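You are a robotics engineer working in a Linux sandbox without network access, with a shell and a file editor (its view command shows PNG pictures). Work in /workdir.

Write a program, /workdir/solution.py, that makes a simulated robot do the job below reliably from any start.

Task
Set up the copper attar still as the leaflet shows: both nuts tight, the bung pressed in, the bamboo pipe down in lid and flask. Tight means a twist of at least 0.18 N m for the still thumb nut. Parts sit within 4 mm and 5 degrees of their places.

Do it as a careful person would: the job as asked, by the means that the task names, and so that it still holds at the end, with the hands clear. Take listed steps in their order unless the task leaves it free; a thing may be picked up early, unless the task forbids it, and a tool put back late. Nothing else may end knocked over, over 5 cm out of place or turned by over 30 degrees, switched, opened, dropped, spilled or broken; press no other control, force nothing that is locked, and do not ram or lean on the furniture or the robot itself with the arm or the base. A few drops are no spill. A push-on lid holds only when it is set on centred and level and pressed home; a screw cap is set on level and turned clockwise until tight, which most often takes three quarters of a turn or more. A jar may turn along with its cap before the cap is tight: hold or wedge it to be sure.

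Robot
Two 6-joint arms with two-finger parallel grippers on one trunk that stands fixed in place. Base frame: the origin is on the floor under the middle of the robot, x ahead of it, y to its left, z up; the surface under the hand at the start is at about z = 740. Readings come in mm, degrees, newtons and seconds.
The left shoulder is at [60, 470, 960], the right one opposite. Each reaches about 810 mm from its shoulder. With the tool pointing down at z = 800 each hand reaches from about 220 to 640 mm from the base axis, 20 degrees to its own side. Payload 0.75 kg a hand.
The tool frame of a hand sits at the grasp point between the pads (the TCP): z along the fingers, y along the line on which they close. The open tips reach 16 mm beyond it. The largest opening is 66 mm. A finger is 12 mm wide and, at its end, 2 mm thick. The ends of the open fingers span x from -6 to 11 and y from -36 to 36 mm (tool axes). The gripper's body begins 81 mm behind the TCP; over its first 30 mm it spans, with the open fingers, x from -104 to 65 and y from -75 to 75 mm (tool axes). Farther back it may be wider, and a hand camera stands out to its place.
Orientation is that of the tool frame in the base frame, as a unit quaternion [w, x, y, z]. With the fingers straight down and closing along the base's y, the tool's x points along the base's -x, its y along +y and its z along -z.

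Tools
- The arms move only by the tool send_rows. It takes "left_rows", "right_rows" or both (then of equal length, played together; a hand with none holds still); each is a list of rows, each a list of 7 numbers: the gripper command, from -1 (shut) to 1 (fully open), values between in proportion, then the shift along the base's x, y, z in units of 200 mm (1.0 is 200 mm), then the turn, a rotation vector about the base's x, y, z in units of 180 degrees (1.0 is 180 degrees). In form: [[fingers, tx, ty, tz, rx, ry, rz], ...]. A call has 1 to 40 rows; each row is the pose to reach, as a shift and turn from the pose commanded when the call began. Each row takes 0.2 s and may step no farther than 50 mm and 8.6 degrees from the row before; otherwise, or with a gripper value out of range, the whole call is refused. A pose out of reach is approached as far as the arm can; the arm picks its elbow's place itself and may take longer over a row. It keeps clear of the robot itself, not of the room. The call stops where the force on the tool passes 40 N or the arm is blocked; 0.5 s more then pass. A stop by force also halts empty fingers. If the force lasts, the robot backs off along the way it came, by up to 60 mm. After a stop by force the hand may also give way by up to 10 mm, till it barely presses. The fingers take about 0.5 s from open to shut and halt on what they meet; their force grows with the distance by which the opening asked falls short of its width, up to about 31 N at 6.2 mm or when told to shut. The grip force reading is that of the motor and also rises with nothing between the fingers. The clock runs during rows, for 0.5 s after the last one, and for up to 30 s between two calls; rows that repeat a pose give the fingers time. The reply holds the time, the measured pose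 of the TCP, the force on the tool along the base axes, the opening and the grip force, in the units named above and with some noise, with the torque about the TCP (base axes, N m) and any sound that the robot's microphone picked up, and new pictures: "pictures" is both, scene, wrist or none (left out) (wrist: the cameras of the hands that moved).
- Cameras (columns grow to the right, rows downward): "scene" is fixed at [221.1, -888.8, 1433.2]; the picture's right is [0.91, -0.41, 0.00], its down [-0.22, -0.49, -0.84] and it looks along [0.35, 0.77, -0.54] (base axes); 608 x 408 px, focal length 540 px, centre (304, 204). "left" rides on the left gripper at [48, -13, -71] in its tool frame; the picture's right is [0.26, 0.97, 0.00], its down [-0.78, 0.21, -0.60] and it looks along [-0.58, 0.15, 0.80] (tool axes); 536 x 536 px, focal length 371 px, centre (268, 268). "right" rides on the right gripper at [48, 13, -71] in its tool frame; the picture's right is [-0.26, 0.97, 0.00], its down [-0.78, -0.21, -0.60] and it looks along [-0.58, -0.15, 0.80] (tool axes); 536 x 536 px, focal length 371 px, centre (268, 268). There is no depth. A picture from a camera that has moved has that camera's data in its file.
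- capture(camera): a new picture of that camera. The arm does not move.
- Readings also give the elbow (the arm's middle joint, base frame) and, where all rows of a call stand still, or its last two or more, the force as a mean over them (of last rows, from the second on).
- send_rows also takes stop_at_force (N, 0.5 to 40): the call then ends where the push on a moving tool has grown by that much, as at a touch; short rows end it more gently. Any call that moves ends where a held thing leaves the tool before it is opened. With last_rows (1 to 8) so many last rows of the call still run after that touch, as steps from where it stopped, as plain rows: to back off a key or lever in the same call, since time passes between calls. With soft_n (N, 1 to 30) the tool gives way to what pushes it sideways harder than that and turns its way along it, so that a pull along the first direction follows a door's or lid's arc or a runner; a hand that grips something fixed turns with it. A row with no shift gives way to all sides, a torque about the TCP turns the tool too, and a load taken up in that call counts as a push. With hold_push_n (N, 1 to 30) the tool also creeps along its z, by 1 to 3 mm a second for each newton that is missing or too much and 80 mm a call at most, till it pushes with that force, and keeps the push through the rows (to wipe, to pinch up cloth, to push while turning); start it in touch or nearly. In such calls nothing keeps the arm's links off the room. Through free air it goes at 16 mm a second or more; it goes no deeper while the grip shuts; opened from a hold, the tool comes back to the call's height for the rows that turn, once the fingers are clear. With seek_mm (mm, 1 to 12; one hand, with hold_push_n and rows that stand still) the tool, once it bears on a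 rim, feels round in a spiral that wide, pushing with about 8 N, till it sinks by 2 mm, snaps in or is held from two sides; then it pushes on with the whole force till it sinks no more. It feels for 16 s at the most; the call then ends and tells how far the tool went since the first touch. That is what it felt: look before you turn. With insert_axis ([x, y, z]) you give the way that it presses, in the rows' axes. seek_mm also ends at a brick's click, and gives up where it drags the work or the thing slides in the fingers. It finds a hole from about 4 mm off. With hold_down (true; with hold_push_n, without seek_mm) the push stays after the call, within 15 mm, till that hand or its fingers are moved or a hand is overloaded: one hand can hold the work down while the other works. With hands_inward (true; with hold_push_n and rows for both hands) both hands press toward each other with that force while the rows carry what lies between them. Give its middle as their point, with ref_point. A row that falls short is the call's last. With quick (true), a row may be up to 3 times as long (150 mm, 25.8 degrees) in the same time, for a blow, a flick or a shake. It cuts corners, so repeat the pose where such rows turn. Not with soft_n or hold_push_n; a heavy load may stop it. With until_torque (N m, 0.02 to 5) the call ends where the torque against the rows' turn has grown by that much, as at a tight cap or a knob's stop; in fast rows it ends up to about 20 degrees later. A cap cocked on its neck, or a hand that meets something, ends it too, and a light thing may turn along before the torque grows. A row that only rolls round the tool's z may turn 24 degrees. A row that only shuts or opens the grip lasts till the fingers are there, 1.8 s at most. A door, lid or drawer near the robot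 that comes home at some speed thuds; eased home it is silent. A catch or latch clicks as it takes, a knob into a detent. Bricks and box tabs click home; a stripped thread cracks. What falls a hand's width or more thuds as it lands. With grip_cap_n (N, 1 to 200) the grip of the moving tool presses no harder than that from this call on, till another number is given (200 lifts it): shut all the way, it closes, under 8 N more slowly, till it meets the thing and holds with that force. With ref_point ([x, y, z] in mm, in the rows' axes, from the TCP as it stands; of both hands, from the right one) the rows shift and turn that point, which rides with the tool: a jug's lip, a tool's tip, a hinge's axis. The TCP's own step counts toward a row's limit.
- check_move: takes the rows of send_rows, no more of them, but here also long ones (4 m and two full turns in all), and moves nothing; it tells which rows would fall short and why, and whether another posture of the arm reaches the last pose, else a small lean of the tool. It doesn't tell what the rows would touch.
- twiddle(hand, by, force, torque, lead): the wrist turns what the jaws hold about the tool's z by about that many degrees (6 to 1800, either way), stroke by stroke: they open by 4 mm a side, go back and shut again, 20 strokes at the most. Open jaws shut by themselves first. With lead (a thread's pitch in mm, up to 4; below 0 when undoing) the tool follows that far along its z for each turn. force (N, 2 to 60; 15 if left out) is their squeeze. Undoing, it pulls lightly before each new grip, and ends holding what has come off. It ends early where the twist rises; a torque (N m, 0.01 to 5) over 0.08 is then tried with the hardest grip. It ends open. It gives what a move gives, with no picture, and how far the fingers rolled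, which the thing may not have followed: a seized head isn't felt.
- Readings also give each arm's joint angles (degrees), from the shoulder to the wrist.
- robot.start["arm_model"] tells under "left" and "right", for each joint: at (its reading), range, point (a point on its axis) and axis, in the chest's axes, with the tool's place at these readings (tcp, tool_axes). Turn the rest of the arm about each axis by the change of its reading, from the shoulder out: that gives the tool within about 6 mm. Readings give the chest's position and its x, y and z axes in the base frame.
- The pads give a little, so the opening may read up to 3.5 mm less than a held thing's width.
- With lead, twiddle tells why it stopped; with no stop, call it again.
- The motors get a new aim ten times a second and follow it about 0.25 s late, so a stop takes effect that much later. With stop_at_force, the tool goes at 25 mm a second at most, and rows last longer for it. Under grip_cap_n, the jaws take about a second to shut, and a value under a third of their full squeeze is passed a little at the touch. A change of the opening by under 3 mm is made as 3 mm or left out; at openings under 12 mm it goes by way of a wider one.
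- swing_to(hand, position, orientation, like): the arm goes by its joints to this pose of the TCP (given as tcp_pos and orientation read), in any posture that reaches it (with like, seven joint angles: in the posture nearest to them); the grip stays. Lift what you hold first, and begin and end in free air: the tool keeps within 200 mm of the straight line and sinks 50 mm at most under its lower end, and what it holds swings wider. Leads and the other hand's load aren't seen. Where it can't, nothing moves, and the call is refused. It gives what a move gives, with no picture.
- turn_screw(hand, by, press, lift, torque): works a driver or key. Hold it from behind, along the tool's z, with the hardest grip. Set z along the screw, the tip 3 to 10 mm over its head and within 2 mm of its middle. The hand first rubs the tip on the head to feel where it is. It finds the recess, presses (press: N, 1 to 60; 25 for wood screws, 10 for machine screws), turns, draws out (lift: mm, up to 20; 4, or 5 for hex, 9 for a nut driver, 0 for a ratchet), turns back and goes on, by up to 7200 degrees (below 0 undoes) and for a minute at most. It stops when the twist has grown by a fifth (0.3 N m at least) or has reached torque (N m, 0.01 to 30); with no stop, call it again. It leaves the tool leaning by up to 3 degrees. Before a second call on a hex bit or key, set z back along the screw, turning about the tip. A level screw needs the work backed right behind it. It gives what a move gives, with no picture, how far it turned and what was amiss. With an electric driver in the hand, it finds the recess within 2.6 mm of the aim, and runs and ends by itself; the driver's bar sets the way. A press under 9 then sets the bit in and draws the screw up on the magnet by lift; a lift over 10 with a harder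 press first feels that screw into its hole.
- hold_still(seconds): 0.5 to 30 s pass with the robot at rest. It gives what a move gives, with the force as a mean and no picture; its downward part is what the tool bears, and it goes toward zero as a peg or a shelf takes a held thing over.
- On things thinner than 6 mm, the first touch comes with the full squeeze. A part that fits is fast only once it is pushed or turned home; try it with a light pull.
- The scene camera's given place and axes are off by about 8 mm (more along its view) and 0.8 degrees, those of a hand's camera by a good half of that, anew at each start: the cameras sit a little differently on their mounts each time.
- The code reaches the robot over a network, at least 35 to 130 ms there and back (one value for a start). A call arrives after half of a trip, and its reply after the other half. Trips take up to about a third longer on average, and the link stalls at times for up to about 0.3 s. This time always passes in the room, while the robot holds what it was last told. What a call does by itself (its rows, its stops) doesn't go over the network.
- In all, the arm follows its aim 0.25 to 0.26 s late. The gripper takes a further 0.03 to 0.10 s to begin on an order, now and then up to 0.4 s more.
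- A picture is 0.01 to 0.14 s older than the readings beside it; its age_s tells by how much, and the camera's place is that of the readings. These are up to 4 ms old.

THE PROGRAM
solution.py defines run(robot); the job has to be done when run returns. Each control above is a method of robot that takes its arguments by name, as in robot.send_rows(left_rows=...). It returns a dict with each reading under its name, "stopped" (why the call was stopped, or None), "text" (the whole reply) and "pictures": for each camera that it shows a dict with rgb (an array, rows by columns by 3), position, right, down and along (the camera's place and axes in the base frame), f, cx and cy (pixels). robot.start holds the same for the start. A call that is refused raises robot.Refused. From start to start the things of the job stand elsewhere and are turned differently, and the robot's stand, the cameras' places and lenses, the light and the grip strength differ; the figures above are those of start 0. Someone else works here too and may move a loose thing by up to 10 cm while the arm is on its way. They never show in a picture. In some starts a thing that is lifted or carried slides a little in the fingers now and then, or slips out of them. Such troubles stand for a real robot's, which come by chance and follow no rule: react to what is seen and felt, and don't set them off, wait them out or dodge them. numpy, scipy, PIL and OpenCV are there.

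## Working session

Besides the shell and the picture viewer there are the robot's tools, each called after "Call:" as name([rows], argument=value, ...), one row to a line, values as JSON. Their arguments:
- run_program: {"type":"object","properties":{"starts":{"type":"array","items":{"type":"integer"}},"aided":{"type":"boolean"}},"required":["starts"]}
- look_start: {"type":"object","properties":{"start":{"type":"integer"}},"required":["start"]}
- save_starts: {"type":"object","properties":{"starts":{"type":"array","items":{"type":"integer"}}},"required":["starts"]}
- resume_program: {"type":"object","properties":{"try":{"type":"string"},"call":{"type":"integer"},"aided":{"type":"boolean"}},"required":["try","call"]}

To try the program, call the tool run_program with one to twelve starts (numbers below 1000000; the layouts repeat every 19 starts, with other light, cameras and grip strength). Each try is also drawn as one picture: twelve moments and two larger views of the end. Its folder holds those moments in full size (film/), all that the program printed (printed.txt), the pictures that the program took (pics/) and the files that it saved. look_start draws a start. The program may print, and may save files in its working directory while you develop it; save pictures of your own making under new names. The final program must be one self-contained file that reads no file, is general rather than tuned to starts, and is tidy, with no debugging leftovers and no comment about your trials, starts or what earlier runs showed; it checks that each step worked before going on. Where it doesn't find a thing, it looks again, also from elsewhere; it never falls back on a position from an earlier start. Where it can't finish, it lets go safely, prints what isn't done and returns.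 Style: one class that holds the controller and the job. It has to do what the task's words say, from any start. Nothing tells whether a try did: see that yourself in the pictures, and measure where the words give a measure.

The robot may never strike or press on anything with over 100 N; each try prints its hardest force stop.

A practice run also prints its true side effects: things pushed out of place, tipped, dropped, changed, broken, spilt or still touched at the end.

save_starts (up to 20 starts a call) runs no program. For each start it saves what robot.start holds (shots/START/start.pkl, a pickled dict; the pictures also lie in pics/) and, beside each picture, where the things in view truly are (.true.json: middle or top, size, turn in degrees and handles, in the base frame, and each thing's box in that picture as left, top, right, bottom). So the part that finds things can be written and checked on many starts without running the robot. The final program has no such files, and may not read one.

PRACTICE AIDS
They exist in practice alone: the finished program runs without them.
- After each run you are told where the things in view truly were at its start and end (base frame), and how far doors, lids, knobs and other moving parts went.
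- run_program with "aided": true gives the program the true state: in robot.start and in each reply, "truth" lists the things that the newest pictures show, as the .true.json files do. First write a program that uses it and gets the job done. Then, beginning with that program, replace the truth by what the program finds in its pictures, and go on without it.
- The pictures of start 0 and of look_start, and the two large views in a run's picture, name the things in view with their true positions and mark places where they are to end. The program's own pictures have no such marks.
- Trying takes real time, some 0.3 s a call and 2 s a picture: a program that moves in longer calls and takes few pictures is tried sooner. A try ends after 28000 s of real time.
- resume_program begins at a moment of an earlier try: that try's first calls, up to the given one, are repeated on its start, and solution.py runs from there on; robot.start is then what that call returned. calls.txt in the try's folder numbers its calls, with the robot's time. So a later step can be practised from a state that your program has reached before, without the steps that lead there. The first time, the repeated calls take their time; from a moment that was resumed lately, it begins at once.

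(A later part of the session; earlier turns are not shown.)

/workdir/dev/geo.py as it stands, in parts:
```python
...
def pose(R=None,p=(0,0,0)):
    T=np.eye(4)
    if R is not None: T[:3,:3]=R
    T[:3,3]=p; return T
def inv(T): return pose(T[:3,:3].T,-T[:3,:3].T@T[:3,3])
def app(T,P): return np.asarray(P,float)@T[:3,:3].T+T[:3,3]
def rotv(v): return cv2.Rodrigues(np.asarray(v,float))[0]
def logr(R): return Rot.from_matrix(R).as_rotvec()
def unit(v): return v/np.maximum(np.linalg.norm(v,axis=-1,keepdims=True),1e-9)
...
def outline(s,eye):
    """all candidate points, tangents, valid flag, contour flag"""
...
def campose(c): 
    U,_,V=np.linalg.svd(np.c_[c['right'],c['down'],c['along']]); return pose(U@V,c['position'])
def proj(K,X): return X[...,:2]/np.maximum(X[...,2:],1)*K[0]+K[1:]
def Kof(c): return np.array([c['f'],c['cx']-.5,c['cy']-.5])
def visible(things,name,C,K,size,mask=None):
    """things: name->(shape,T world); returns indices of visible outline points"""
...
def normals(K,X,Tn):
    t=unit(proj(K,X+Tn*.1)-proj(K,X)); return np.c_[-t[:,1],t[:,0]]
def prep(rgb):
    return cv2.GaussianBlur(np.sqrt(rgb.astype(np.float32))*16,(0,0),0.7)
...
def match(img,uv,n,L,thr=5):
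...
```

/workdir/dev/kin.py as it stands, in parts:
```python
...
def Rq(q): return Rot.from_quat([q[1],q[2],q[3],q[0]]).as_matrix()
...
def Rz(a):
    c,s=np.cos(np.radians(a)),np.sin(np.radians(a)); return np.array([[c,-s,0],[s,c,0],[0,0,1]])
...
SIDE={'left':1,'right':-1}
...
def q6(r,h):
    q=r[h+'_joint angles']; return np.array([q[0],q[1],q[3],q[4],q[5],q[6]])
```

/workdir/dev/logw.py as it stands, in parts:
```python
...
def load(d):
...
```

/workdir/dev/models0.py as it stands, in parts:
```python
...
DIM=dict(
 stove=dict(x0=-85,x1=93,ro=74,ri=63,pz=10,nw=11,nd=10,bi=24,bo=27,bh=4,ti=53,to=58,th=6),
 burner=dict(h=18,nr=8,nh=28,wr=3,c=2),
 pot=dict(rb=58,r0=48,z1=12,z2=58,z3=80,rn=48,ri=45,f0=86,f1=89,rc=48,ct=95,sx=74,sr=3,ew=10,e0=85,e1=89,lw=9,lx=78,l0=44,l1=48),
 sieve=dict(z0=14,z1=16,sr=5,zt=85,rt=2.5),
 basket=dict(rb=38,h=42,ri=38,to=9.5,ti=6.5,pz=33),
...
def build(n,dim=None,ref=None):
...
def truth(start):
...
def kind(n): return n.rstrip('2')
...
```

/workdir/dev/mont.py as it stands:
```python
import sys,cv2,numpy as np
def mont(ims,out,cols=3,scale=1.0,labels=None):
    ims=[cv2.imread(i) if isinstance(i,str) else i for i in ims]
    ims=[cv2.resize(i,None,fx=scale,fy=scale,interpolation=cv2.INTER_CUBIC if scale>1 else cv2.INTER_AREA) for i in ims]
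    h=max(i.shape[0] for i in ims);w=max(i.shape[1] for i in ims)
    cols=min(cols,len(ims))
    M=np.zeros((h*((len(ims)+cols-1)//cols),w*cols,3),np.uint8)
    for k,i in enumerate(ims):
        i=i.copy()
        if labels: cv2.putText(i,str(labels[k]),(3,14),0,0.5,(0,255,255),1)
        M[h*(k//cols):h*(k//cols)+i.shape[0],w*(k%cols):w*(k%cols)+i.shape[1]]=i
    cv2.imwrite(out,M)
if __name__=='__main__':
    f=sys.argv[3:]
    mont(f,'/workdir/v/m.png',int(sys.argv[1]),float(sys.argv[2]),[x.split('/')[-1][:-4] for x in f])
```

View /workdir/v/m.png

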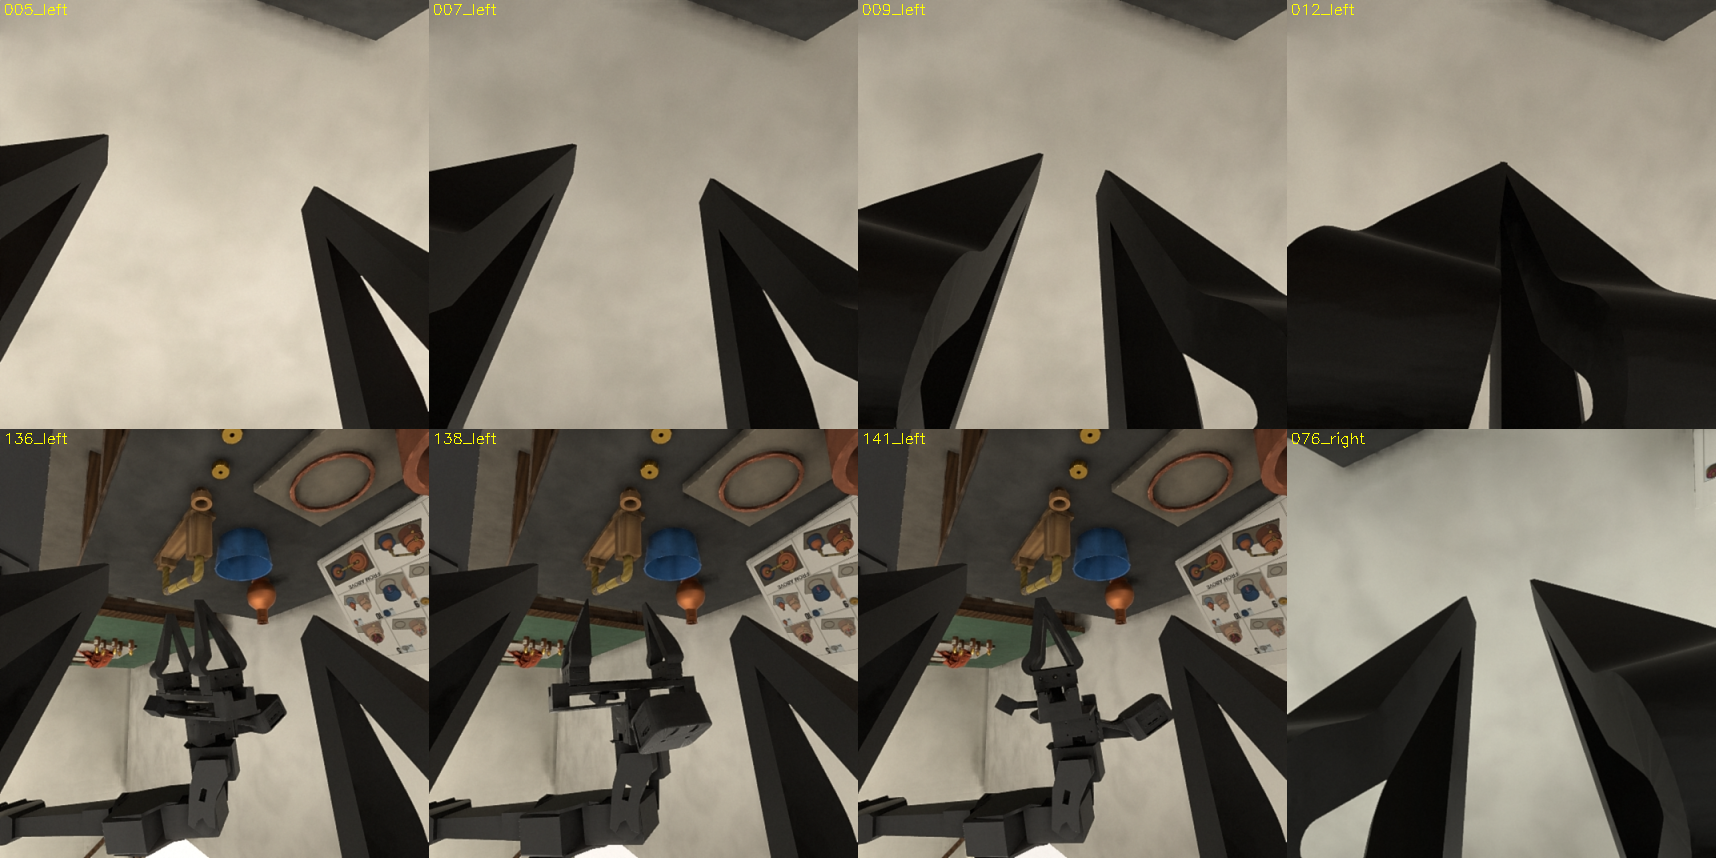

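```bash
cd /workdir/dev; cat > t2.py <<'EOF'
from models0 import *
from logw import load
from mont import mont
from scipy.optimize import least_squares
import pickle
V=[];M0=[]
for st in (0,14,10,3):
    L=load(f'../runs/006_start{st}')
    for h in SIDE:
        vs=[];Ms=[]
        for (k0,n0,kw0,r0),(k,name,kw,r) in zip(L,L[1:]):
            if name=='capture' and kw['camera']==h:
                c=r['pictures'][h];Ms.append(inv(pose(Rq(r0[h+'_orientation']),r0[h+'_tcp_pos']))@campose(c))
                if len(vs)<3: vs.append((c,r0[h+'_finger_gap']))
        M=pose(Rot.from_matrix([m[:3,:3] for m in Ms]).mean().as_matrix(),np.mean([m[:3,3] for m in Ms],0))
        print(st,h,M[:3,3].round(2),np.std([m[:3,3] for m in Ms],0).round(2),np.degrees(logr(M[:3,:3])).round(2),[g for c,g in vs])
        for c,g in vs: V.append((len(M0),c,g,prep(c['rgb'])))
        M0.append(M)
def fpts(m,gap):
    xa,ya,dxa,dya,xb,dxb,dyb,zt2=m
    P=[];T=[]
    for s in (1,-1):
        for a,d,ls in (([xa,ya,16],[dxa,dya,-1],np.arange(2,30,1.)),([xb,0,16],[dxb,dyb,-1],np.arange(2,48,1.5)),([xb,0,16],[1,0,zt2],np.arange(1.5,10,1.))):
            p=np.array(a)+np.outer(ls,d);p[:,1]=(p[:,1]+gap/2)*s;P.append(p);T.append(np.tile(np.array(d)*[1,s,1],(len(ls),1)))
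    return np.vstack(P),np.vstack(T)
x=np.r_[[6,2,.25,.3,-6,-.25,0,0],np.zeros(6*len(M0))]
def mount(x,j):
    e=x[8+6*j:14+6*j];return pose(rotv(e[3:])@M0[j][:3,:3],M0[j][:3,3]+e[:3])
def sil(rgb):
    g=rgb.astype(np.float32).mean(2); return cv2.GaussianBlur(np.dstack([np.maximum(g,60)]*3),(0,0),.7)
for Lr in (60,40,20,10,5,3,3):
    obs=[]
    for j,c,g,img in V:
        P,T=fpts(x[:8],g);W=inv(mount(x,j));X=app(W,P);K=Kof(c);uv=proj(K,X);n=normals(K,X,T@W[:3,:3].T)
        off,b=match(sil(c['rgb']) if Lr>3 else cv2.GaussianBlur(c['rgb'].astype(np.float32),(0,0),.7),uv,n,Lr,25); ok=(b>0)&(uv>2).all(1)&(uv<533).all(1)
        obs.append((uv+n*off[:,None],n,ok))
    def res(x):
        r=[]
        for (j,c,g,img),(q,n,ok) in zip(V,obs):
            r.append((((proj(Kof(c),app(inv(mount(x,j)),fpts(x[:8],g)[0]))-q)*n).sum(1))[ok])
        e=x[8:].reshape(-1,6); return np.concatenate(r+[e[:,:3].ravel()/4,np.degrees(e[:,3:].ravel())/.4,[(x[0]+x[4])*5]])
    o=least_squares(res,x,loss='soft_l1',f_scale=max(.5,Lr/8));x=o.x
    print(Lr,np.median(abs(o.fun)).round(3),x[:8].round(3))
for j in range(len(M0)): e=x[8+6*j:14+6*j];print(mount(x,j)[:3,3].round(1),e[:3].round(1),np.degrees(e[3:]).round(2))
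ims=[]
for j,c,g,img in V[:3]:
    im=c['rgb'][...,::-1].copy()
    for u,v in proj(Kof(c),app(inv(mount(x,j)),fpts(x[:8],g)[0])): cv2.circle(im,(int(u*8),int(v*8)),6,(0,255,0),-1,16,3)
    ims.append(im)
c=[e for e in load('../runs/006_start10') if e[1]=='capture'][-1][3]['pictures']['left']
ims[1]=cv2.resize(np.sqrt(c['rgb'][190:458,150:418,::-1][::-1,::-1]*255.).astype(np.uint8),None,fx=2,fy=2)
mont(ims,'../v/m.png',3)
EOF
time python3 t2.py
```

```text
0 left [ 47.15 -12.3  -71.46] [0.16 0.15 0.12] [-31.18 -23.95  72.46] [66.0, 43.1, 20.1]
0 right [ 48.12  12.03 -69.85] [0.16 0.18 0.14] [-25.72 -33.4  100.81] [66.0, 43.1, 20.1]
14 left [ 47.15 -12.3  -71.56] [0.15 0.19 0.14] [-31.15 -23.93  72.47] [65.9, 42.9, 20.0]
14 right [ 48.09  11.97 -69.86] [0.14 0.14 0.19] [-25.69 -33.34 100.82] [65.9, 42.9, 20.0]
10 left [ 47.11 -12.29 -71.45] [0.23 0.16 0.19] [-31.15 -23.97  72.44] [66.0, 43.0, 20.0]
10 right [ 48.05  12.06 -69.88] [0.12 0.19 0.16] [-25.68 -33.37 100.79] [66.0, 43.0, 20.0]
3 left [ 47.13 -12.27 -71.47] [0.16 0.16 0.12] [-31.09 -23.95  72.36] [66.0, 43.0, 20.0]
3 right [ 48.08  12.05 -69.81] [0.15 0.13 0.17] [-25.62 -33.27 100.75] [66.0, 43.0, 20.0]
60 0.42 [ 5.508  2.376  0.212  0.401 -5.477 -0.383  0.098  0.411]
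40 0.116 [ 4.85   1.897  0.207  0.432 -4.826 -0.347  0.097 -0.014]
20 0.106 [ 4.959  2.003  0.207  0.434 -4.938 -0.35   0.097  0.012]
10 0.099 [ 4.956  2.009  0.207  0.433 -4.94  -0.35   0.098  0.013]
5 0.098 [ 4.954  2.     0.206  0.434 -4.944 -0.35   0.098  0.013]
3 0.105 [ 4.926  1.954  0.206  0.435 -4.917 -0.352  0.098  0.011]
3 0.106 [ 4.925  1.96   0.206  0.435 -4.917 -0.352  0.098  0.012]
[ 46.1 -11.9 -67.6] [-1.1  0.4  3.8] [ 0.03 -0.38 -0.39]
[ 43.8  11.4 -66.9] [-4.3 -0.7  3. ] [-0.19  0.17  0.09]
[ 41.2 -13.6 -70.2] [-5.9 -1.3  1.4] [-0.5   0.09 -0.34]
[ 49.8  11.3 -76.6] [ 1.7 -0.7 -6.8] [ 0.27 -0.26 -0.53]
[ 42.9 -12.6 -68.5] [-4.2 -0.3  3. ] [-0.03 -0.11 -0.57]
[ 50.4  10.9 -79.6] [ 2.3 -1.1 -9.7] [ 0.24 -0.04  0.17]
[ 39.6  -6.9 -68.1] [-7.5  5.3  3.4] [ 0.13  0.15 -0.23]
[ 46.7  11.4 -74.5] [-1.4 -0.7 -4.7] [0.03 0.07 0.38]
real	0m12.731s
user	0m17.661s
sys	0m0.283s
```

View /workdir/v/m.png

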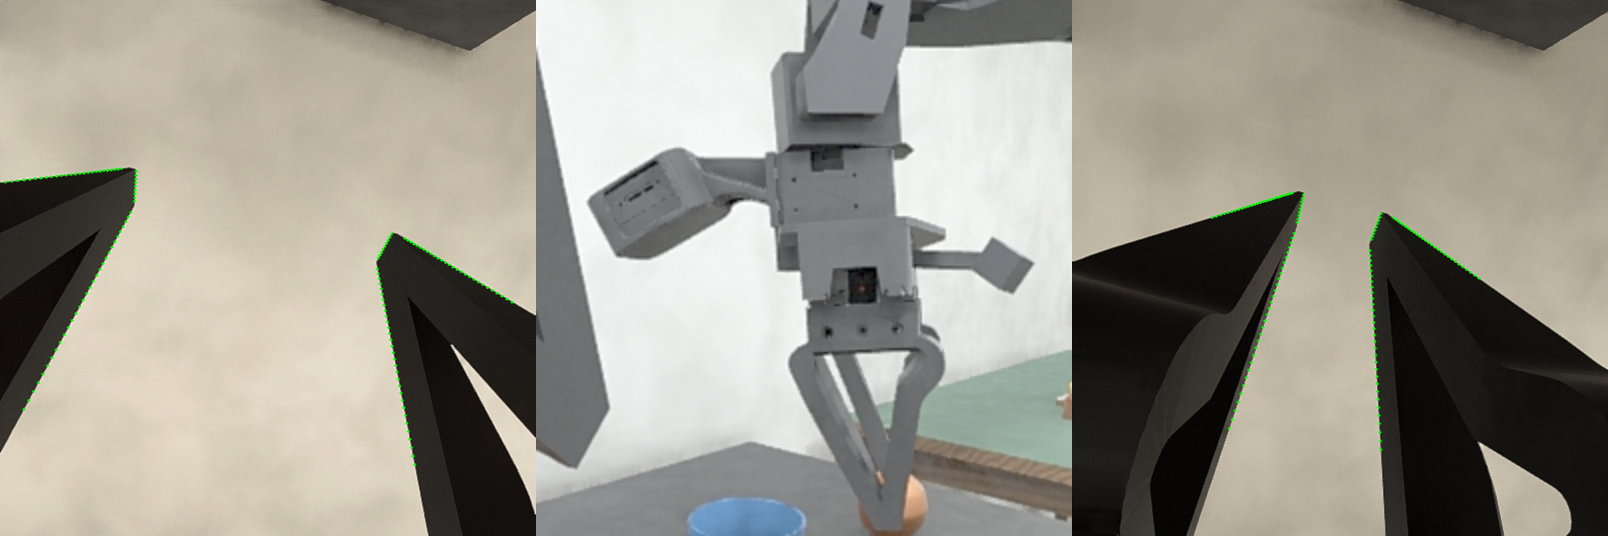

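```bash
cd /workdir/dev; cat >> geo.py <<'EOF'
def finger_edges(gap):
    P=[];T=[]
    for s in (1,-1):
        for a,d,ls in (([7.93,1.96,16],[.206,.435,-1],np.arange(2,30,1.)),([-1.92,0,16],[-.352,.098,-1],np.arange(2,48,1.5)),([-1.92,0,16],[1,0,0],np.arange(1.5,9,1.))):
            p=np.array(a)+np.outer(ls,d);p[:,1]=(p[:,1]+gap/2)*s;P.append(p);T.append(np.tile(np.array(d)*[1,s,1],(len(ls),1)))
    return np.vstack(P),np.vstack(T)
def fit_mount(views,M0):
    from scipy.optimize import least_squares
    x=np.zeros(6);mount=lambda e: pose(rotv(e[3:])@M0[:3,:3],M0[:3,3]+e[:3])
    for Lr in (70,40,20,10,5,3):
        obs=[]
        for c,g in views:
            P,T=finger_edges(g);W=inv(mount(x));X=app(W,P);K=Kof(c);uv=proj(K,X);n=normals(K,X,T@W[:3,:3].T)
            off,b=match(cv2.GaussianBlur(np.maximum(c['rgb'],60 if Lr>3 else 0).astype(np.float32),(0,0),.7),uv,n,Lr,25); ok=(b>0)&(uv>2).all(1)&(uv<533).all(1)
            obs.append((P[ok],(uv+n*off[:,None])[ok],n[ok]))
        P,q,n=map(np.vstack,zip(*obs))
        x=least_squares(lambda x:np.r_[((proj(K,app(inv(mount(x)),P))-q)*n).sum(1),x[:3]/4,np.degrees(x[3:])/.4],x,loss='soft_l1',f_scale=max(.5,Lr/8)).x
    return mount(x)
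def finger_mask(M,gap,K,size,grow=4):
    m=np.zeros(size[:2],np.uint8)
    rings=[(16,-2,8,0,2),(-20,-14.7,15.4,3.5,17.7),(-34,-19.6,23,4.9,27),(-50,-24,23,6.5,32)]
    for s in (1,-1):
        for a,b in zip(rings,rings[1:]):
            P=[(x,s*(y+gap/2),z) for z,x0,x1,y0,y1 in (a,b) for x in (x0,x1) for y in (y0,y1)]
            cv2.fillConvexPoly(m,cv2.convexHull(proj(K,app(inv(M),P)).round().astype(np.int32)),1)
    return cv2.dilate(m,np.ones((2*grow+1,)*2,np.uint8))>0
def oriented(img,blur):
    gx,gy=cv2.Sobel(img,-1,1,0)/8,cv2.Sobel(img,-1,0,1)/8
    a,b,c=(gx*gx).sum(2),(gy*gy).sum(2),(gx*gy).sum(2);m=a+b
    return cv2.GaussianBlur(np.dstack([a-b,2*c])/(m+150)[...,None],(0,0),blur)
def best_shift(E,uv,n,rng,step=2):
    d=np.c_[n[:,0]**2-n[:,1]**2,2*n[:,0]*n[:,1]].astype(np.float32)
    Ep=np.pad(E,((rng,rng),(rng,rng),(0,0)));S=0
    for (u,v),w in zip(uv.round().astype(int),d): S=S+Ep[v:v+2*rng+1:step,u:u+2*rng+1:step]@w
    j,i=np.unravel_index(S.argmax(),S.shape); return np.array([i*step-rng,j*step-rng]),S.max()/len(uv)
EOF
cat > ba.py <<'EOF'
from models0 import *
from logw import load
from mont import mont
import pickle,sys,os,copy
def gather(things,v,L,skip=()):
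    out=[]
    for n,(s,T) in things.items():
        if kind(n) in skip: continue
        i,P,Tn,con=visible(things,n,v.C,v.K,v.img.shape,v.mask)
        if len(i)<5: continue
        W=inv(v.C)@T;X=app(W,P);uv=proj(v.K,X);nr=normals(v.K,X,Tn@W[:3,:3].T)
        off,b=match(v.img,uv,nr,L) if L else (0*con,1.+0*con)
        ok=b>0
        # d(residual)/dX
        G=np.c_[nr,-(nr*X[:,:2]).sum(1)/X[:,2]]*v.K[0]/X[:,2:]
        w=np.minimum(b/25,1)*np.minimum(1,250/X[:,2])/(1+(off/max(.5,L/4))**2)**2*np.where(con,1,.5)
        out.append(NS(n=n,i=i[ok],P=P[ok],X=X[ok],G=G[ok],off=off[ok],w=w[ok],uv=uv[ok],nr=nr[ok],W=W,con=con[ok]))
    return out
def camJ(o): return -np.c_[o.G,np.cross(o.X,o.G)]
def upd(C,e): return C@pose(rotv(e[3:]),e[:3])
PRI=np.diag([1/6.**2]*3+[1/.05**2]*3)
def camprior(v):
    E=inv(v.C)@v.C0; return np.r_[E[:3,3],logr(E[:3,:3])]
def fitcam(things,v,coarse=True):
    if coarse:
        E=oriented(v.img,2.5);E[v.mask]=0;best=(-1,)
        for roll in (-3,0,3):
            v.C=v.C0@pose(Rz(roll));g=gather(things,v,0)
            if not g: return 0
            uv=np.vstack([o.uv[o.con] for o in g])[::3];nr=np.vstack([o.nr[o.con] for o in g])[::3]
            sh,sc=best_shift(E,uv,nr,46)
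            if sc>best[0]: best=(sc,v.C@pose(rotv(np.array([sh[1],-sh[0],0])/v.K[0]*.92)))
        v.C=best[1]
    for L in (12,10,8,6,5,4,3,2,2):
        g=gather(things,v,L)
        if not g: return 0
        J=np.vstack([camJ(o) for o in g]);w=np.concatenate([o.w for o in g])/L**2;r=np.concatenate([o.off for o in g])
        H=J.T@(J*w[:,None])+PRI
        v.C=upd(v.C,np.linalg.solve(H,J.T@(w*r)+PRI@camprior(v)))
    v.H=H
    return (abs(r)<.8).sum()
def load_views(d,st,cal=4):
    L=load(d);V=[]
    for h in SIDE:
        vs=[(k,r['pictures'][h],r0) for (k0,n0,kw0,r0),(k,name,kw,r) in zip(L,L[1:]) if name=='capture' and kw['camera']==h]
        rd=lambda r0:pose(Rq(r0[h+'_orientation']),r0[h+'_tcp_pos'])
        Ms=[inv(rd(r0))@campose(c) for k,c,r0 in vs];M0=pose(Rot.from_matrix([m[:3,:3] for m in Ms]).mean().as_matrix(),np.mean([m[:3,3] for m in Ms],0))
        M=fit_mount([(c,r0[h+'_finger_gap']) for k,c,r0 in vs[:3]],M0) if cal else M0@pose(None,[0,0,0 if h=='left' else -2])
        for k,c,r0 in vs[cal:cal+22]:
            C=campose(c)@inv(M0)@M
            V.append(NS(st=st,h=h,k=k,rgb=c['rgb'],K=Kof(c),C0=C,C=C,M=M,M0=M0,q=q6(r0,h),r=r0,mask=finger_mask(M,66,Kof(c),(536,536),4 if cal else 22)))
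    return V
if __name__=='__main__':
    V=load_views('../runs/005_start6',6,0)
    for st in (0,14,10,3): V+=load_views(f'../runs/006_start{st}',st)
    TR={st:truth(st) for st in (6,0,14,10,3)}
    for st in TR:
        for n in ('nut','nut2'):
            if abs(TR[st][n][1,3]-207)<1: del TR[st][n]
    DIM['pot'].update(l0=31,l1=35,lx=82)
    SH={n:build(n) for n in DIM}
    for v in V:
        v.img=prep(v.rgb);v.good=fitcam({n:(SH[kind(n)],T) for n,T in TR[v.st].items()},v);del v.img
    print([int(v.good) for v in V])
    pickle.dump((V,TR,DIM),open('ba.pkl','wb'))
EOF
cat > ba2.py <<'EOF'
from ba import *
def bundle(V,TR,DM,Ls,fixed=()):
    V=[v for v in V if v.good>250]
    keys=[(n,k) for n in DM for k in DM[n] if (n,k) not in fixed];ix={k:j for j,k in enumerate(keys)};N=len(keys)
    for st in TR:
        for n in TR[st]: ix[st,n]=N;N+=3
    T0={st:truth(st) for st in TR}
    for L in Ls:
        SH={n:build(n,DM[n]) for n in DM};SD={(n,k):build(n,{**DM[n],k:DM[n][k]+.05},SH[n]) for n,k in keys}
        H=np.zeros((N,N));b=np.zeros(N);keep=[];allr=[]
        for v in V:
            v.img=prep(v.rgb);things={n:(SH[kind(n)],T) for n,T in TR[v.st].items()};g=gather(things,v,L);del v.img
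            A=PRI.copy();a=PRI@camprior(v);B=np.zeros((6,N))
            for o in g:
                Go=o.G@o.W[:3,:3];eye=inv(o.W)[:3,3];ks=[k for k in keys if k[0]==kind(o.n)]
                J=np.column_stack([Go[:,0],Go[:,1],np.cross(o.P,Go)[:,2]]+[((outline(SD[k],eye)[0][o.i]-o.P)*Go).sum(1)/.05 for k in ks])
                idx=[ix[v.st,o.n]+j for j in range(3)]+[ix[k] for k in ks];Jc=camJ(o);w=o.w/L**2
                H[np.ix_(idx,idx)]+=J.T@(J*w[:,None]);b[idx]+=J.T@(w*o.off);A+=Jc.T@(Jc*w[:,None]);a+=Jc.T@(w*o.off);B[:,idx]+=Jc.T@(J*w[:,None]);allr.append(o.off)
            Ai=np.linalg.inv(A);H-=B.T@Ai@B;b-=B.T@Ai@a;keep.append((Ai,a,B));v.H=A
        H[range(len(keys)),range(len(keys))]+=1
        for st in TR:
            for n,T in TR[st].items():
                E=inv(T)@T0[st][n];j=ix[st,n];p=np.array([1/.3**2,1/.3**2,1/.005**2])*4;H[range(j,j+3),range(j,j+3)]+=p;b[j:j+3]+=p*[E[0,3],E[1,3],logr(E[:3,:3])[2]]
        x=np.linalg.solve(H,b)
        for v,(Ai,a,B) in zip(V,keep): v.C=upd(v.C,Ai@(a-B@x))
        for n,k in keys: DM[n][k]+=1.3*x[ix[n,k]]
        for st in TR:
            for n in TR[st]: j=ix[st,n];TR[st][n]=TR[st][n]@pose(rotv([0,0,x[j+2]]),[x[j],x[j+1],0])
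        print(L,np.median(abs(np.concatenate(allr))).round(3),flush=True)
    for n in DM: print(n,' '.join('%s=%.1f'%kv for kv in DM[n].items()))
def show(V,TR,DM,names,per=3,size=400,cols=4):
    SH={n:build(n,DM[n]) for n in DM};ims=[]
    for n in names:
        c=[]
        for v in V:
            if v.good<250 or n not in TR[v.st]: continue
            s=SH[n];X=app(inv(v.C)@TR[v.st][n],s.P);uv=proj(v.K,X);ok=(uv>0).all(1)&(uv<535).all(1)&(X[:,2]>20);ok[ok]=~v.mask[uv[ok,1].astype(int),uv[ok,0].astype(int)]
            e=app(inv(TR[v.st][n]),v.C[:3,3])-s.mid
            c.append((ok.mean()**4/np.linalg.norm(e),unit(e),v,uv))
        c.sort(key=lambda a:-a[0]);ch=[]
        for a in c:
            if all(a[1]@b[1]<.95 for b in ch) and len(ch)<per: ch.append(a)
        for _,_,v,uv in ch:
            uv=uv.clip(0,535);m=(uv.max(0)+uv.min(0))/2;w=np.ptp(uv,axis=0).max()*1.12;sc=size/w
            A=np.array([[-sc,0,size/2+sc*m[0]],[0,-sc,size/2+sc*m[1]]]);im=cv2.warpAffine(v.rgb[...,::-1],A,(size,size),flags=cv2.INTER_CUBIC)
            things={k:(SH[kind(k)],T) for k,T in TR[v.st].items()}
            for k in [n]+(['rack'] if n=='pipe' else []):
              i,P,_,con=visible(things,k,v.C,v.K,(536,536),v.mask)
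              for (x,y),cc in zip(proj(v.K,app(inv(v.C)@TR[v.st][k],P))@A[:,:2].T+A[:,2],con): cv2.circle(im,(int(x*8),int(y*8)),5,(0,255,0) if cc else (255,255,0),-1,16,3)
            ims.append(im)
    mont(ims,'../v/m.png',cols)
if __name__=='__main__':
    V,TR,DM=pickle.load(open('ba.pkl','rb'))
    bundle(V,TR,DM,(8,6,6,5,4,4,3,3,2,2))
    pickle.dump((V,TR,DM),open('ba2.pkl','wb'))
    show(V,TR,DM,['pot','lid','pipe'],3,520,3)
EOF
export OMP_NUM_THREADS=1 OPENBLAS_NUM_THREADS=1; time python3 ba.py; time python3 ba2.py
```

```text
[853, 936, 501, 278, 280, 294, 422, 103, 411, 1205, 277, 1028, 728, 314, 314, 205, 455, 679, 146, 87, 263, 993, 1266, 451, 476, 589, 366, 1184, 491, 1161, 895, 713, 1186, 1200, 532, 585, 2044, 778, 1805, 1430, 973, 1473, 375, 148, 575, 90, 623, 412, 230, 367, 1689, 1905, 488, 1027, 665, 781, 494, 555, 1917, 384, 1361, 832, 434, 397, 372, 372, 537, 605, 414, 1199, 451, 631, 561, 2545, 711, 1329, 292, 279, 1169, 1118, 1118, 1054, 1029, 823, 576, 1121, 60, 93, 187, 102, 108, 340, 279, 481, 338, 265, 706, 534, 688, 444, 1398, 1691, 1046, 621, 409, 766, 1100, 219, 491, 207, 768, 754, 397, 1188, 682, 463, 1131, 1200, 965, 798, 903, 1250, 1306, 1060, 1156, 625, 1614, 1928, 1507, 1151, 209, 236, 397, 227, 1672, 321, 262, 101, 543, 1226, 381, 319, 663, 734, 172, 1357, 390, 1025, 421, 469, 702, 1506, 698, 384, 199, 1188, 1006, 984, 403, 607, 958, 868, 1292, 1127, 1212, 1086, 1884, 1228, 680, 589, 561, 804, 907, 966, 47, 498, 173, 129, 14, 618, 797, 420, 481, 923, 441, 364, 887, 1480, 1443, 796, 591, 492, 1066, 961, 836, 920]
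8 1.129
6 0.845
6 0.743
5 0.642
4 0.575
4 0.551
3 0.51
3 0.495
2 0.45
2 0.442
stove x0=-85.3 x1=91.3 ro=75.4 ri=63.9 pz=14.4 nw=12.6 nd=11.4 bi=24.4 bo=26.6 bh=0.5 ti=55.3 to=57.3 th=3.1
burner h=20.0 nr=8.5 nh=29.0 wr=3.0 c=4.5
pot rb=57.6 r0=47.2 z1=16.2 z2=57.5 z3=81.8 rn=48.5 ri=46.0 f0=93.1 f1=92.7 rc=46.0 ct=99.5 sx=73.2 sr=3.0 ew=10.9 e0=90.0 e1=93.3 lw=9.9 lx=82.2 l0=33.2 l1=33.2
sieve z0=19.5 z1=19.9 sr=4.9 zt=85.2 rt=1.7
basket rb=39.6 h=41.7 ri=37.6 to=9.6 ti=6.1 pz=38.1
ring ri=50.7
lid z0=3.0 z1=3.1 rd=46.8 r2=40.1 z2=13.8 r3=26.2 z3=25.2 zs=29.7 so=13.0 si=10.4 hx=72.9 aw=10.9 al=85.4 bw=11.0 bl=85.3 ah=4.0 bh=3.9 e0=2.8 e1=2.9 cy=-0.2
tub rb=51.2 ri=56.8 fz=4.7 si=28.5 so=30.1 sh=6.5
flask r0=23.3 r1=33.9 z1=16.8 z2=37.4 r3=37.1 z3=63.8 z4=86.3 rn=14.7 lr=16.7 lz=124.4 ri=11.7
bung r0=10.4 r1=14.5 z1=12.0 ri=9.5
nut ri=2.4
pipe hx=88.0 za=107.3 zb=77.4 fa=55.0 r=8.1
rack h=9.6 pw=17.9 hb=27.4
pegs h=12.0 px=28.0 pr=1.8
real	0m52.721s
user	0m51.213s
sys	0m1.467s

real	1m7.214s
user	1m3.855s
sys	0m3.352s
```

View /workdir/v/m.png

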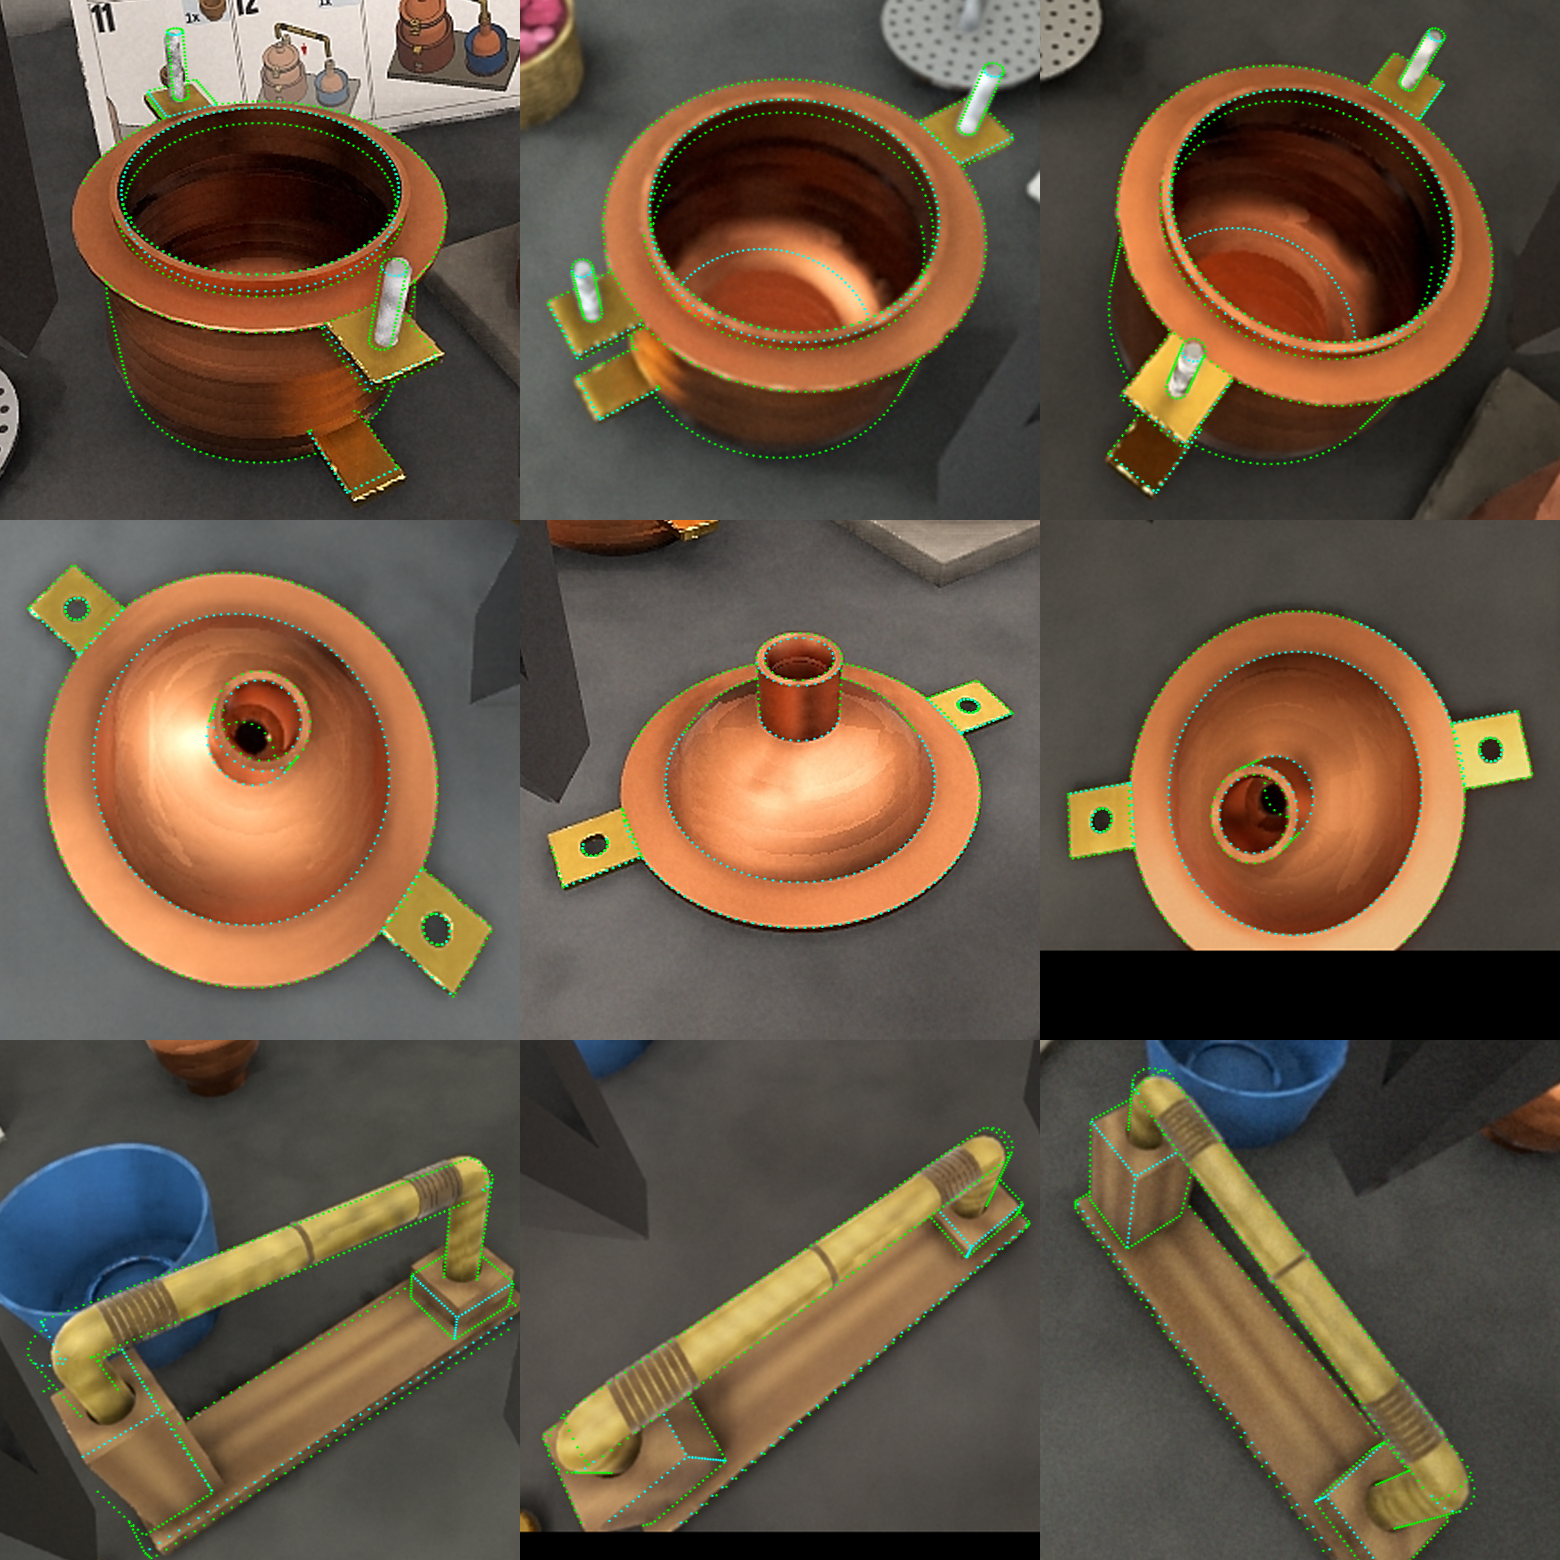

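```bash
cd /workdir/dev; python3 -c "
from ba2 import *
V,TR,DM=pickle.load(open('ba2.pkl','rb'))
show(V,TR,DM,['stove','flask','tub','bung','burner','sieve'],2,390,4)
for v in V:
    if v.st==0 and v.good>250:
        A=v.C@inv(v.M);B=v.C0@inv(v.M)
        print(v.h[0],v.q.round(0),(A[:3,3]-B[:3,3]).round(1),np.degrees(logr(A[:3,:3]@B[:3,:3].T)).round(1))
" | sed -n '1~2p'
```

```text
l [ -7.  10. 102.   4.  75.  35.] [-0.3 -1.1 -0.2] [-0.8  1.2  0.2]
l [  3. -18. 129.  -4.  68. -35.] [ 0.2 -0.1  0.4] [-0.4  1.6  0.2]
l [  7.   2. 103.   6.  77.  61.] [ 0.2 -1.  -0.1] [-0.3  1.5 -0.1]
l [ 9. 15. 99.  3. 50. 18.] [ 0.5  0.8 -1.6] [-0.5  1.7 -0.1]
l [ 19.   0. 103.   5.  92.  67.] [0.  0.  1.5] [-0.2  1.5 -0.1]
l [24. 15. 82.  5. 73. 44.] [ 0.5  1.2 -0.4] [ 0.   1.6 -0.2]
l [ 31.  39.  54.  -5.  93. -53.] [-0.4  2.3  1.3] [0.5 1.3 0. ]
l [36. 15. 99.  2. 92.  8.] [0.4 1.1 1.5] [0.3 1.5 0.1]
l [ 52. -30. 134.  -7.  68. -39.] [1.6 2.7 0.3] [0.9 1.2 0.2]
l [ 49.  23.  80.  -5.  71. -38.] [0.8 2.5 1. ] [1.1 1.2 0.1]
l [ 48.  56.  20.  -0. 122.  -9.] [-1.2  3.9  0.9] [ 0.7  1.1 -0.3]
r [ -5.  14.  90.  -1.  89. -13.] [ 1.2  5.1 -0.3] [ 4.6 -1.6 -2.2]
r [  7. -22. 135.  -8.  48. -40.] [-0.6  1.5 -0.1] [ 4.2 -0.8 -2.1]
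r [ 20.   0. 108.  -6.  50. -27.] [-0.5 -0.1  1.8] [ 4.   0.7 -1.8]
r [ 18.   0. 100.  -4.  89. -46.] [-3.3  4.   0.3] [ 5.3  0.6 -1.6]
r [ 28.   7. 114.  -5.  61. -44.] [-4.3  3.1  0.9] [ 3.9  1.  -3.4]
r [27. 31. 64.  2. 99. 11.] [-2.   3.   1.6] [ 4.9  1.3 -1.4]
r [37. 14. 98.  4. 82. 34.] [-4.4  5.7  1.1] [ 4.3  1.9 -3. ]
r [ 40.  12. 103.  -3.  88. -53.] [-5.1  6.2  3.6] [ 3.4  2.6 -2.7]
r [ 50.   8. 112.  -6.  62. -58.] [-5.   1.6  3.7] [ 3.1  2.7 -3.1]
r [53. 46. 45.  5. 79. 47.] [-3.3 -1.2  2.7] [ 4.   2.7 -1. ]
```

View /workdir/v/m.png

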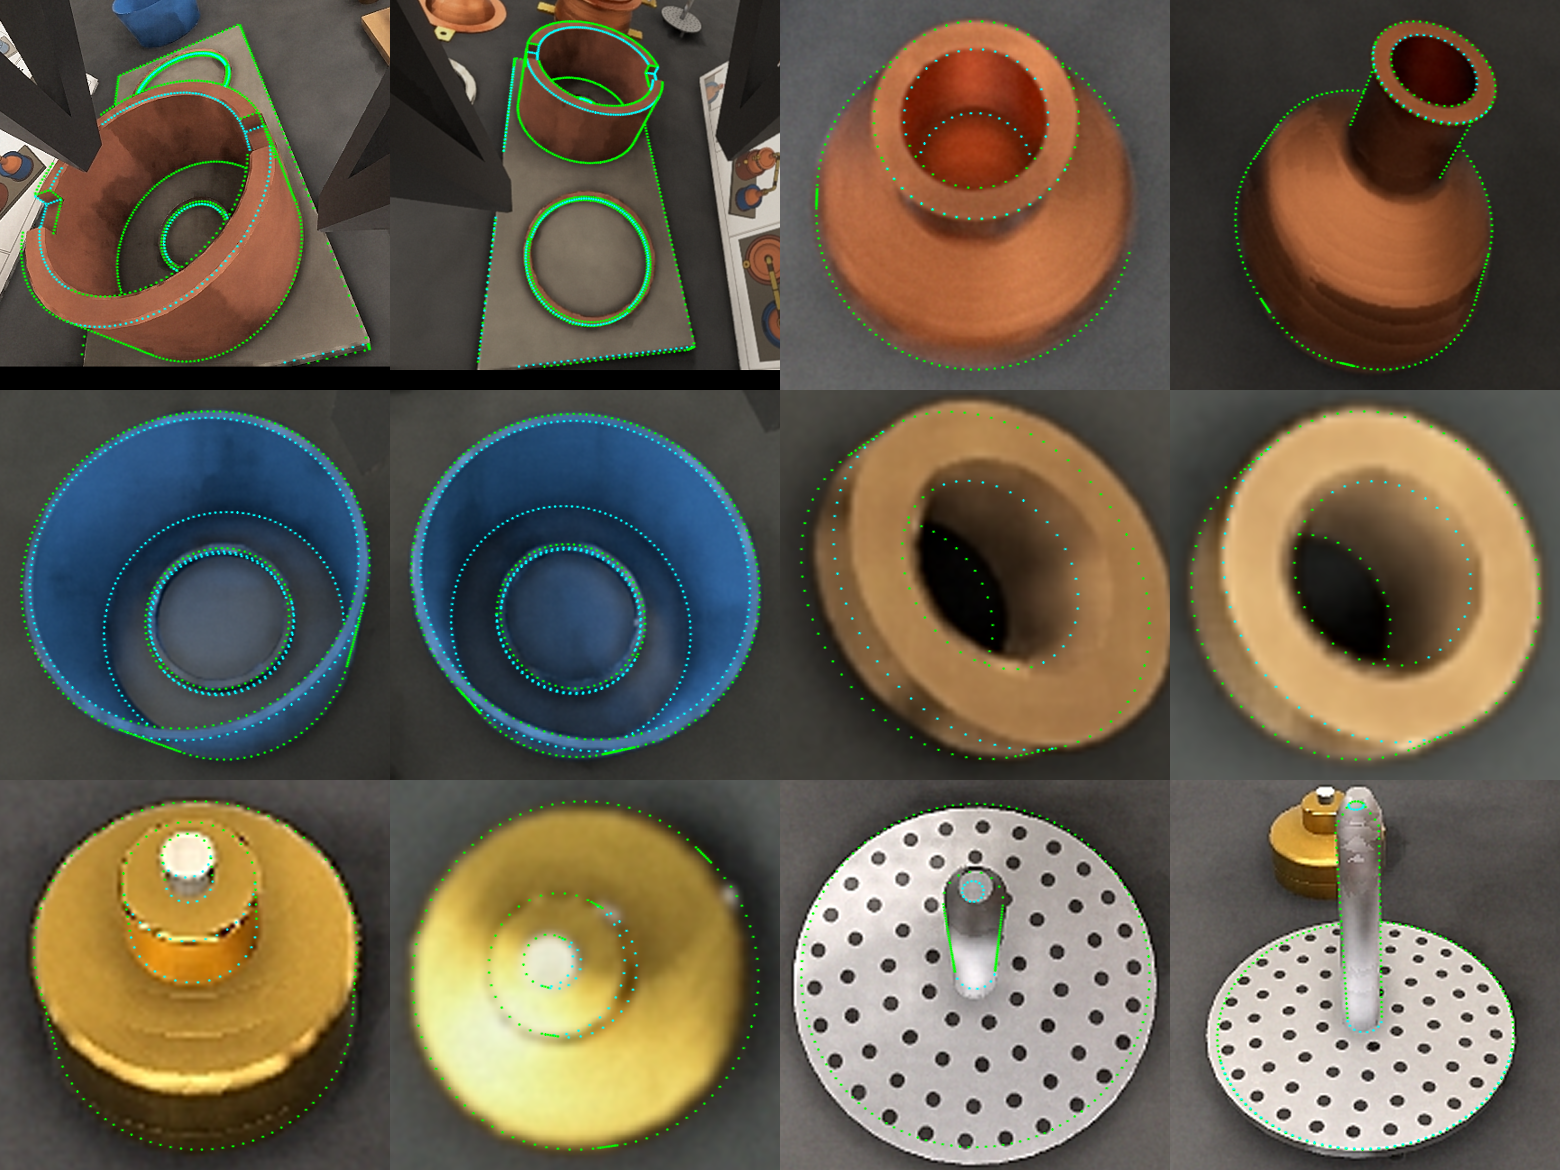

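```bash
cd /workdir/dev; cat > t3.py <<'EOF'
from ba2 import *
np.set_printoptions(suppress=True,linewidth=200,formatter={'float':lambda x:'%5.1f'%x})
V,TR,DM=pickle.load(open('ba2.pkl','rb'))
for st,h in ((0,'left'),(0,'right'),(10,'left')):
  pq=None
  for v in V:
    if v.st==st and v.h==h:
        A=v.C@inv(v.M);B=v.C0@inv(v.M)
        qa=ik(h,A[:3,3],A[:3,:3])[0];qb=ik(h,B[:3,3],B[:3,:3])[0]
        if v.good>500 and pq is not None: print(h[0],' '.join('%4d'%x for x in v.q),qa-qb,''.join('+' if d>0 else '-' for d in v.q-pq))
        pq=v.q
EOF
python3 t3.py
```

```text
l    4    3  100   -6   66  -51 [ -0.4   1.0  -1.2   0.6   1.7  -0.5] +-----
l    3  -18  129   -4   68  -34 [ -0.4   1.1  -1.1   0.6   1.5  -0.5] --++++
l   11   -9  113    1   67   13 [ -0.5   0.9  -0.9   0.7   1.5  -0.7] +-+---
l   21    3  104   -5   67  -45 [ -0.4   0.9  -1.1   0.5   1.7  -0.5] +-+-+-
l   25  -16  122    0   87  -16 [ -0.7   0.8  -0.7   0.5   1.3  -0.9] +-+---
l   24   15   82    5   72   43 [ -0.5   1.0  -1.5   0.7   2.1  -0.6] -+-+-+
l   20   21   89    4   92   39 [ -0.4   0.8  -1.2   0.5   1.8  -0.5] -++-+-
l   31   39   54   -4   92  -53 [ -0.3   0.9  -1.7   0.2   2.2  -0.5] ++----
l   36   38   49   -3  102  -36 [ -0.2   0.6  -1.2   0.2   1.8  -0.4] +--+++
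l   36   15   98    1   92    8 [ -0.5   0.7  -0.9   0.4   1.6  -0.5] --++-+
l   38   51   33    5   98   55 [ -0.4   2.3  -4.2   0.6   3.5  -0.3] ++-+++
l   51  -30  133   -7   67  -39 [ -1.3   0.8  -0.8   0.7   1.3  -1.4] +-+---
l   38   34   67    1   98    9 [ -0.4   0.9  -1.3   0.4   1.9  -0.5] -+-+++
l   49   23   79   -5   70  -38 [ -0.4   0.8  -1.5   0.3   2.4  -0.5] +-+---
l   40   -9  118    6   57   55 [ -0.8   0.8  -0.8   0.9   1.4  -1.1] --++-+
l   47   55   20    0  122   -8 [ -0.2   0.4  -0.6   0.2   1.5  -0.5] ++--+-
l   61  -13  114   -4   78  -33 [ -1.0   0.6  -0.8   0.6   1.6  -1.1] +-+---
r    2   -9  113   -4   68  -34 [ -2.7  -0.5   0.4   5.5  -0.8  -2.2] +---+-
r    7  -22  135   -8   48  -40 [ -2.5  -0.8   0.7   5.3  -1.3  -2.5] +-+---
r   18   18   76   -5   85  -61 [ -2.1  -0.8   0.9   5.1  -1.1  -1.3] -+-++-
r   18    0  100   -4   89  -46 [ -2.3  -1.0   0.9   5.1  -0.9  -1.6] --++++
r   28    6  113   -5   61  -43 [ -1.5  -1.0   1.0   4.5  -1.0  -0.3] +-+-+-
r   33   -7  130    0   50    4 [ -1.5  -0.5   0.9   4.5  -1.5  -1.0] +-++-+
r   26   30   63    1   99   11 [ -1.7  -1.0   1.4   4.9  -1.4  -0.7] -+-+++
r   37   14   97    3   82   33 [ -1.5  -0.8   1.2   4.9  -1.3  -0.5] ++--+-
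r   47  -22  125   -7   69  -52 [ -1.9  -1.0   0.8   5.2  -0.6  -1.3] +-+---
r   52   -3  122   -7   47  -30 [ -1.7  -1.0   0.2   4.7   0.1  -1.1] +-+--+
r   50    7  111   -6   61  -58 [ -1.5  -1.0   0.4   4.6   0.0  -0.7] -+-++-
l    2    0  111   -2   90  -32 [ -0.9   0.0   0.1   1.9  -0.4   2.3] +++-+-
l   10  -32  148    0   48   -1 [ -1.2  -0.4   0.4   2.4  -0.4   1.9] +-++-+
l    8  -14  129   -5   65  -41 [ -0.8  -0.3   0.3   1.9  -0.4   2.5] +-+-+-
l   12   -4  125    0   62    3 [ -0.8  -0.2   0.3   2.0  -0.5   2.6] ++-+-+
l   23  -13  122   -6   55  -30 [ -0.8  -0.3   0.4   2.1  -0.5   2.4] +-+---
l   20  -32  129    1   76   13 [ -1.2  -0.4   0.4   2.2  -0.5   2.1] --++++
l   23  -32  135    3   65   30 [ -1.0  -0.4   0.4   2.2  -0.4   2.2] +-++-+
l   19   24   78    1   91   17 [ -0.8  -0.5   0.8   2.1  -0.8   2.4] -+--+-
l   34   -6  128   -6   40  -17 [ -0.5  -0.2   0.2   1.7  -0.2   2.9] +-+---
l   34  -30  150    2   45   21 [ -1.0  -0.5   0.4   2.3  -0.4   2.1] +-++++
l   35    4   97    3   93   33 [ -0.8  -0.5   0.8   2.1  -0.9   2.4] ++-+++
l   34    2  109    5   68   48 [ -0.8  -0.5   0.7   2.2  -0.8   2.3] --++-+
l   42   12  103  -10   42  -38 [ -0.6  -0.4   0.0   1.7   0.0   2.5] ++----
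l   38   56   28   -2  108  -23 [ -0.7   0.3  -0.9   1.9   0.4   2.3] -+-+++
l   49   27   62   -3  102  -38 [ -0.4  -0.2   0.2   1.7  -0.2   2.9] +-+---
l   49   -5  121   -7   47  -28 [ -0.5  -0.5  -0.1   1.7   0.4   2.8] --+--+
l   50   27   63    0  101  -10 [ -0.3  -0.4   0.4   1.8  -0.4   3.0] ++-+++
l   48   -2  106    0   70    7 [ -0.7  -0.6   0.8   2.1  -0.7   2.5] --++-+
```

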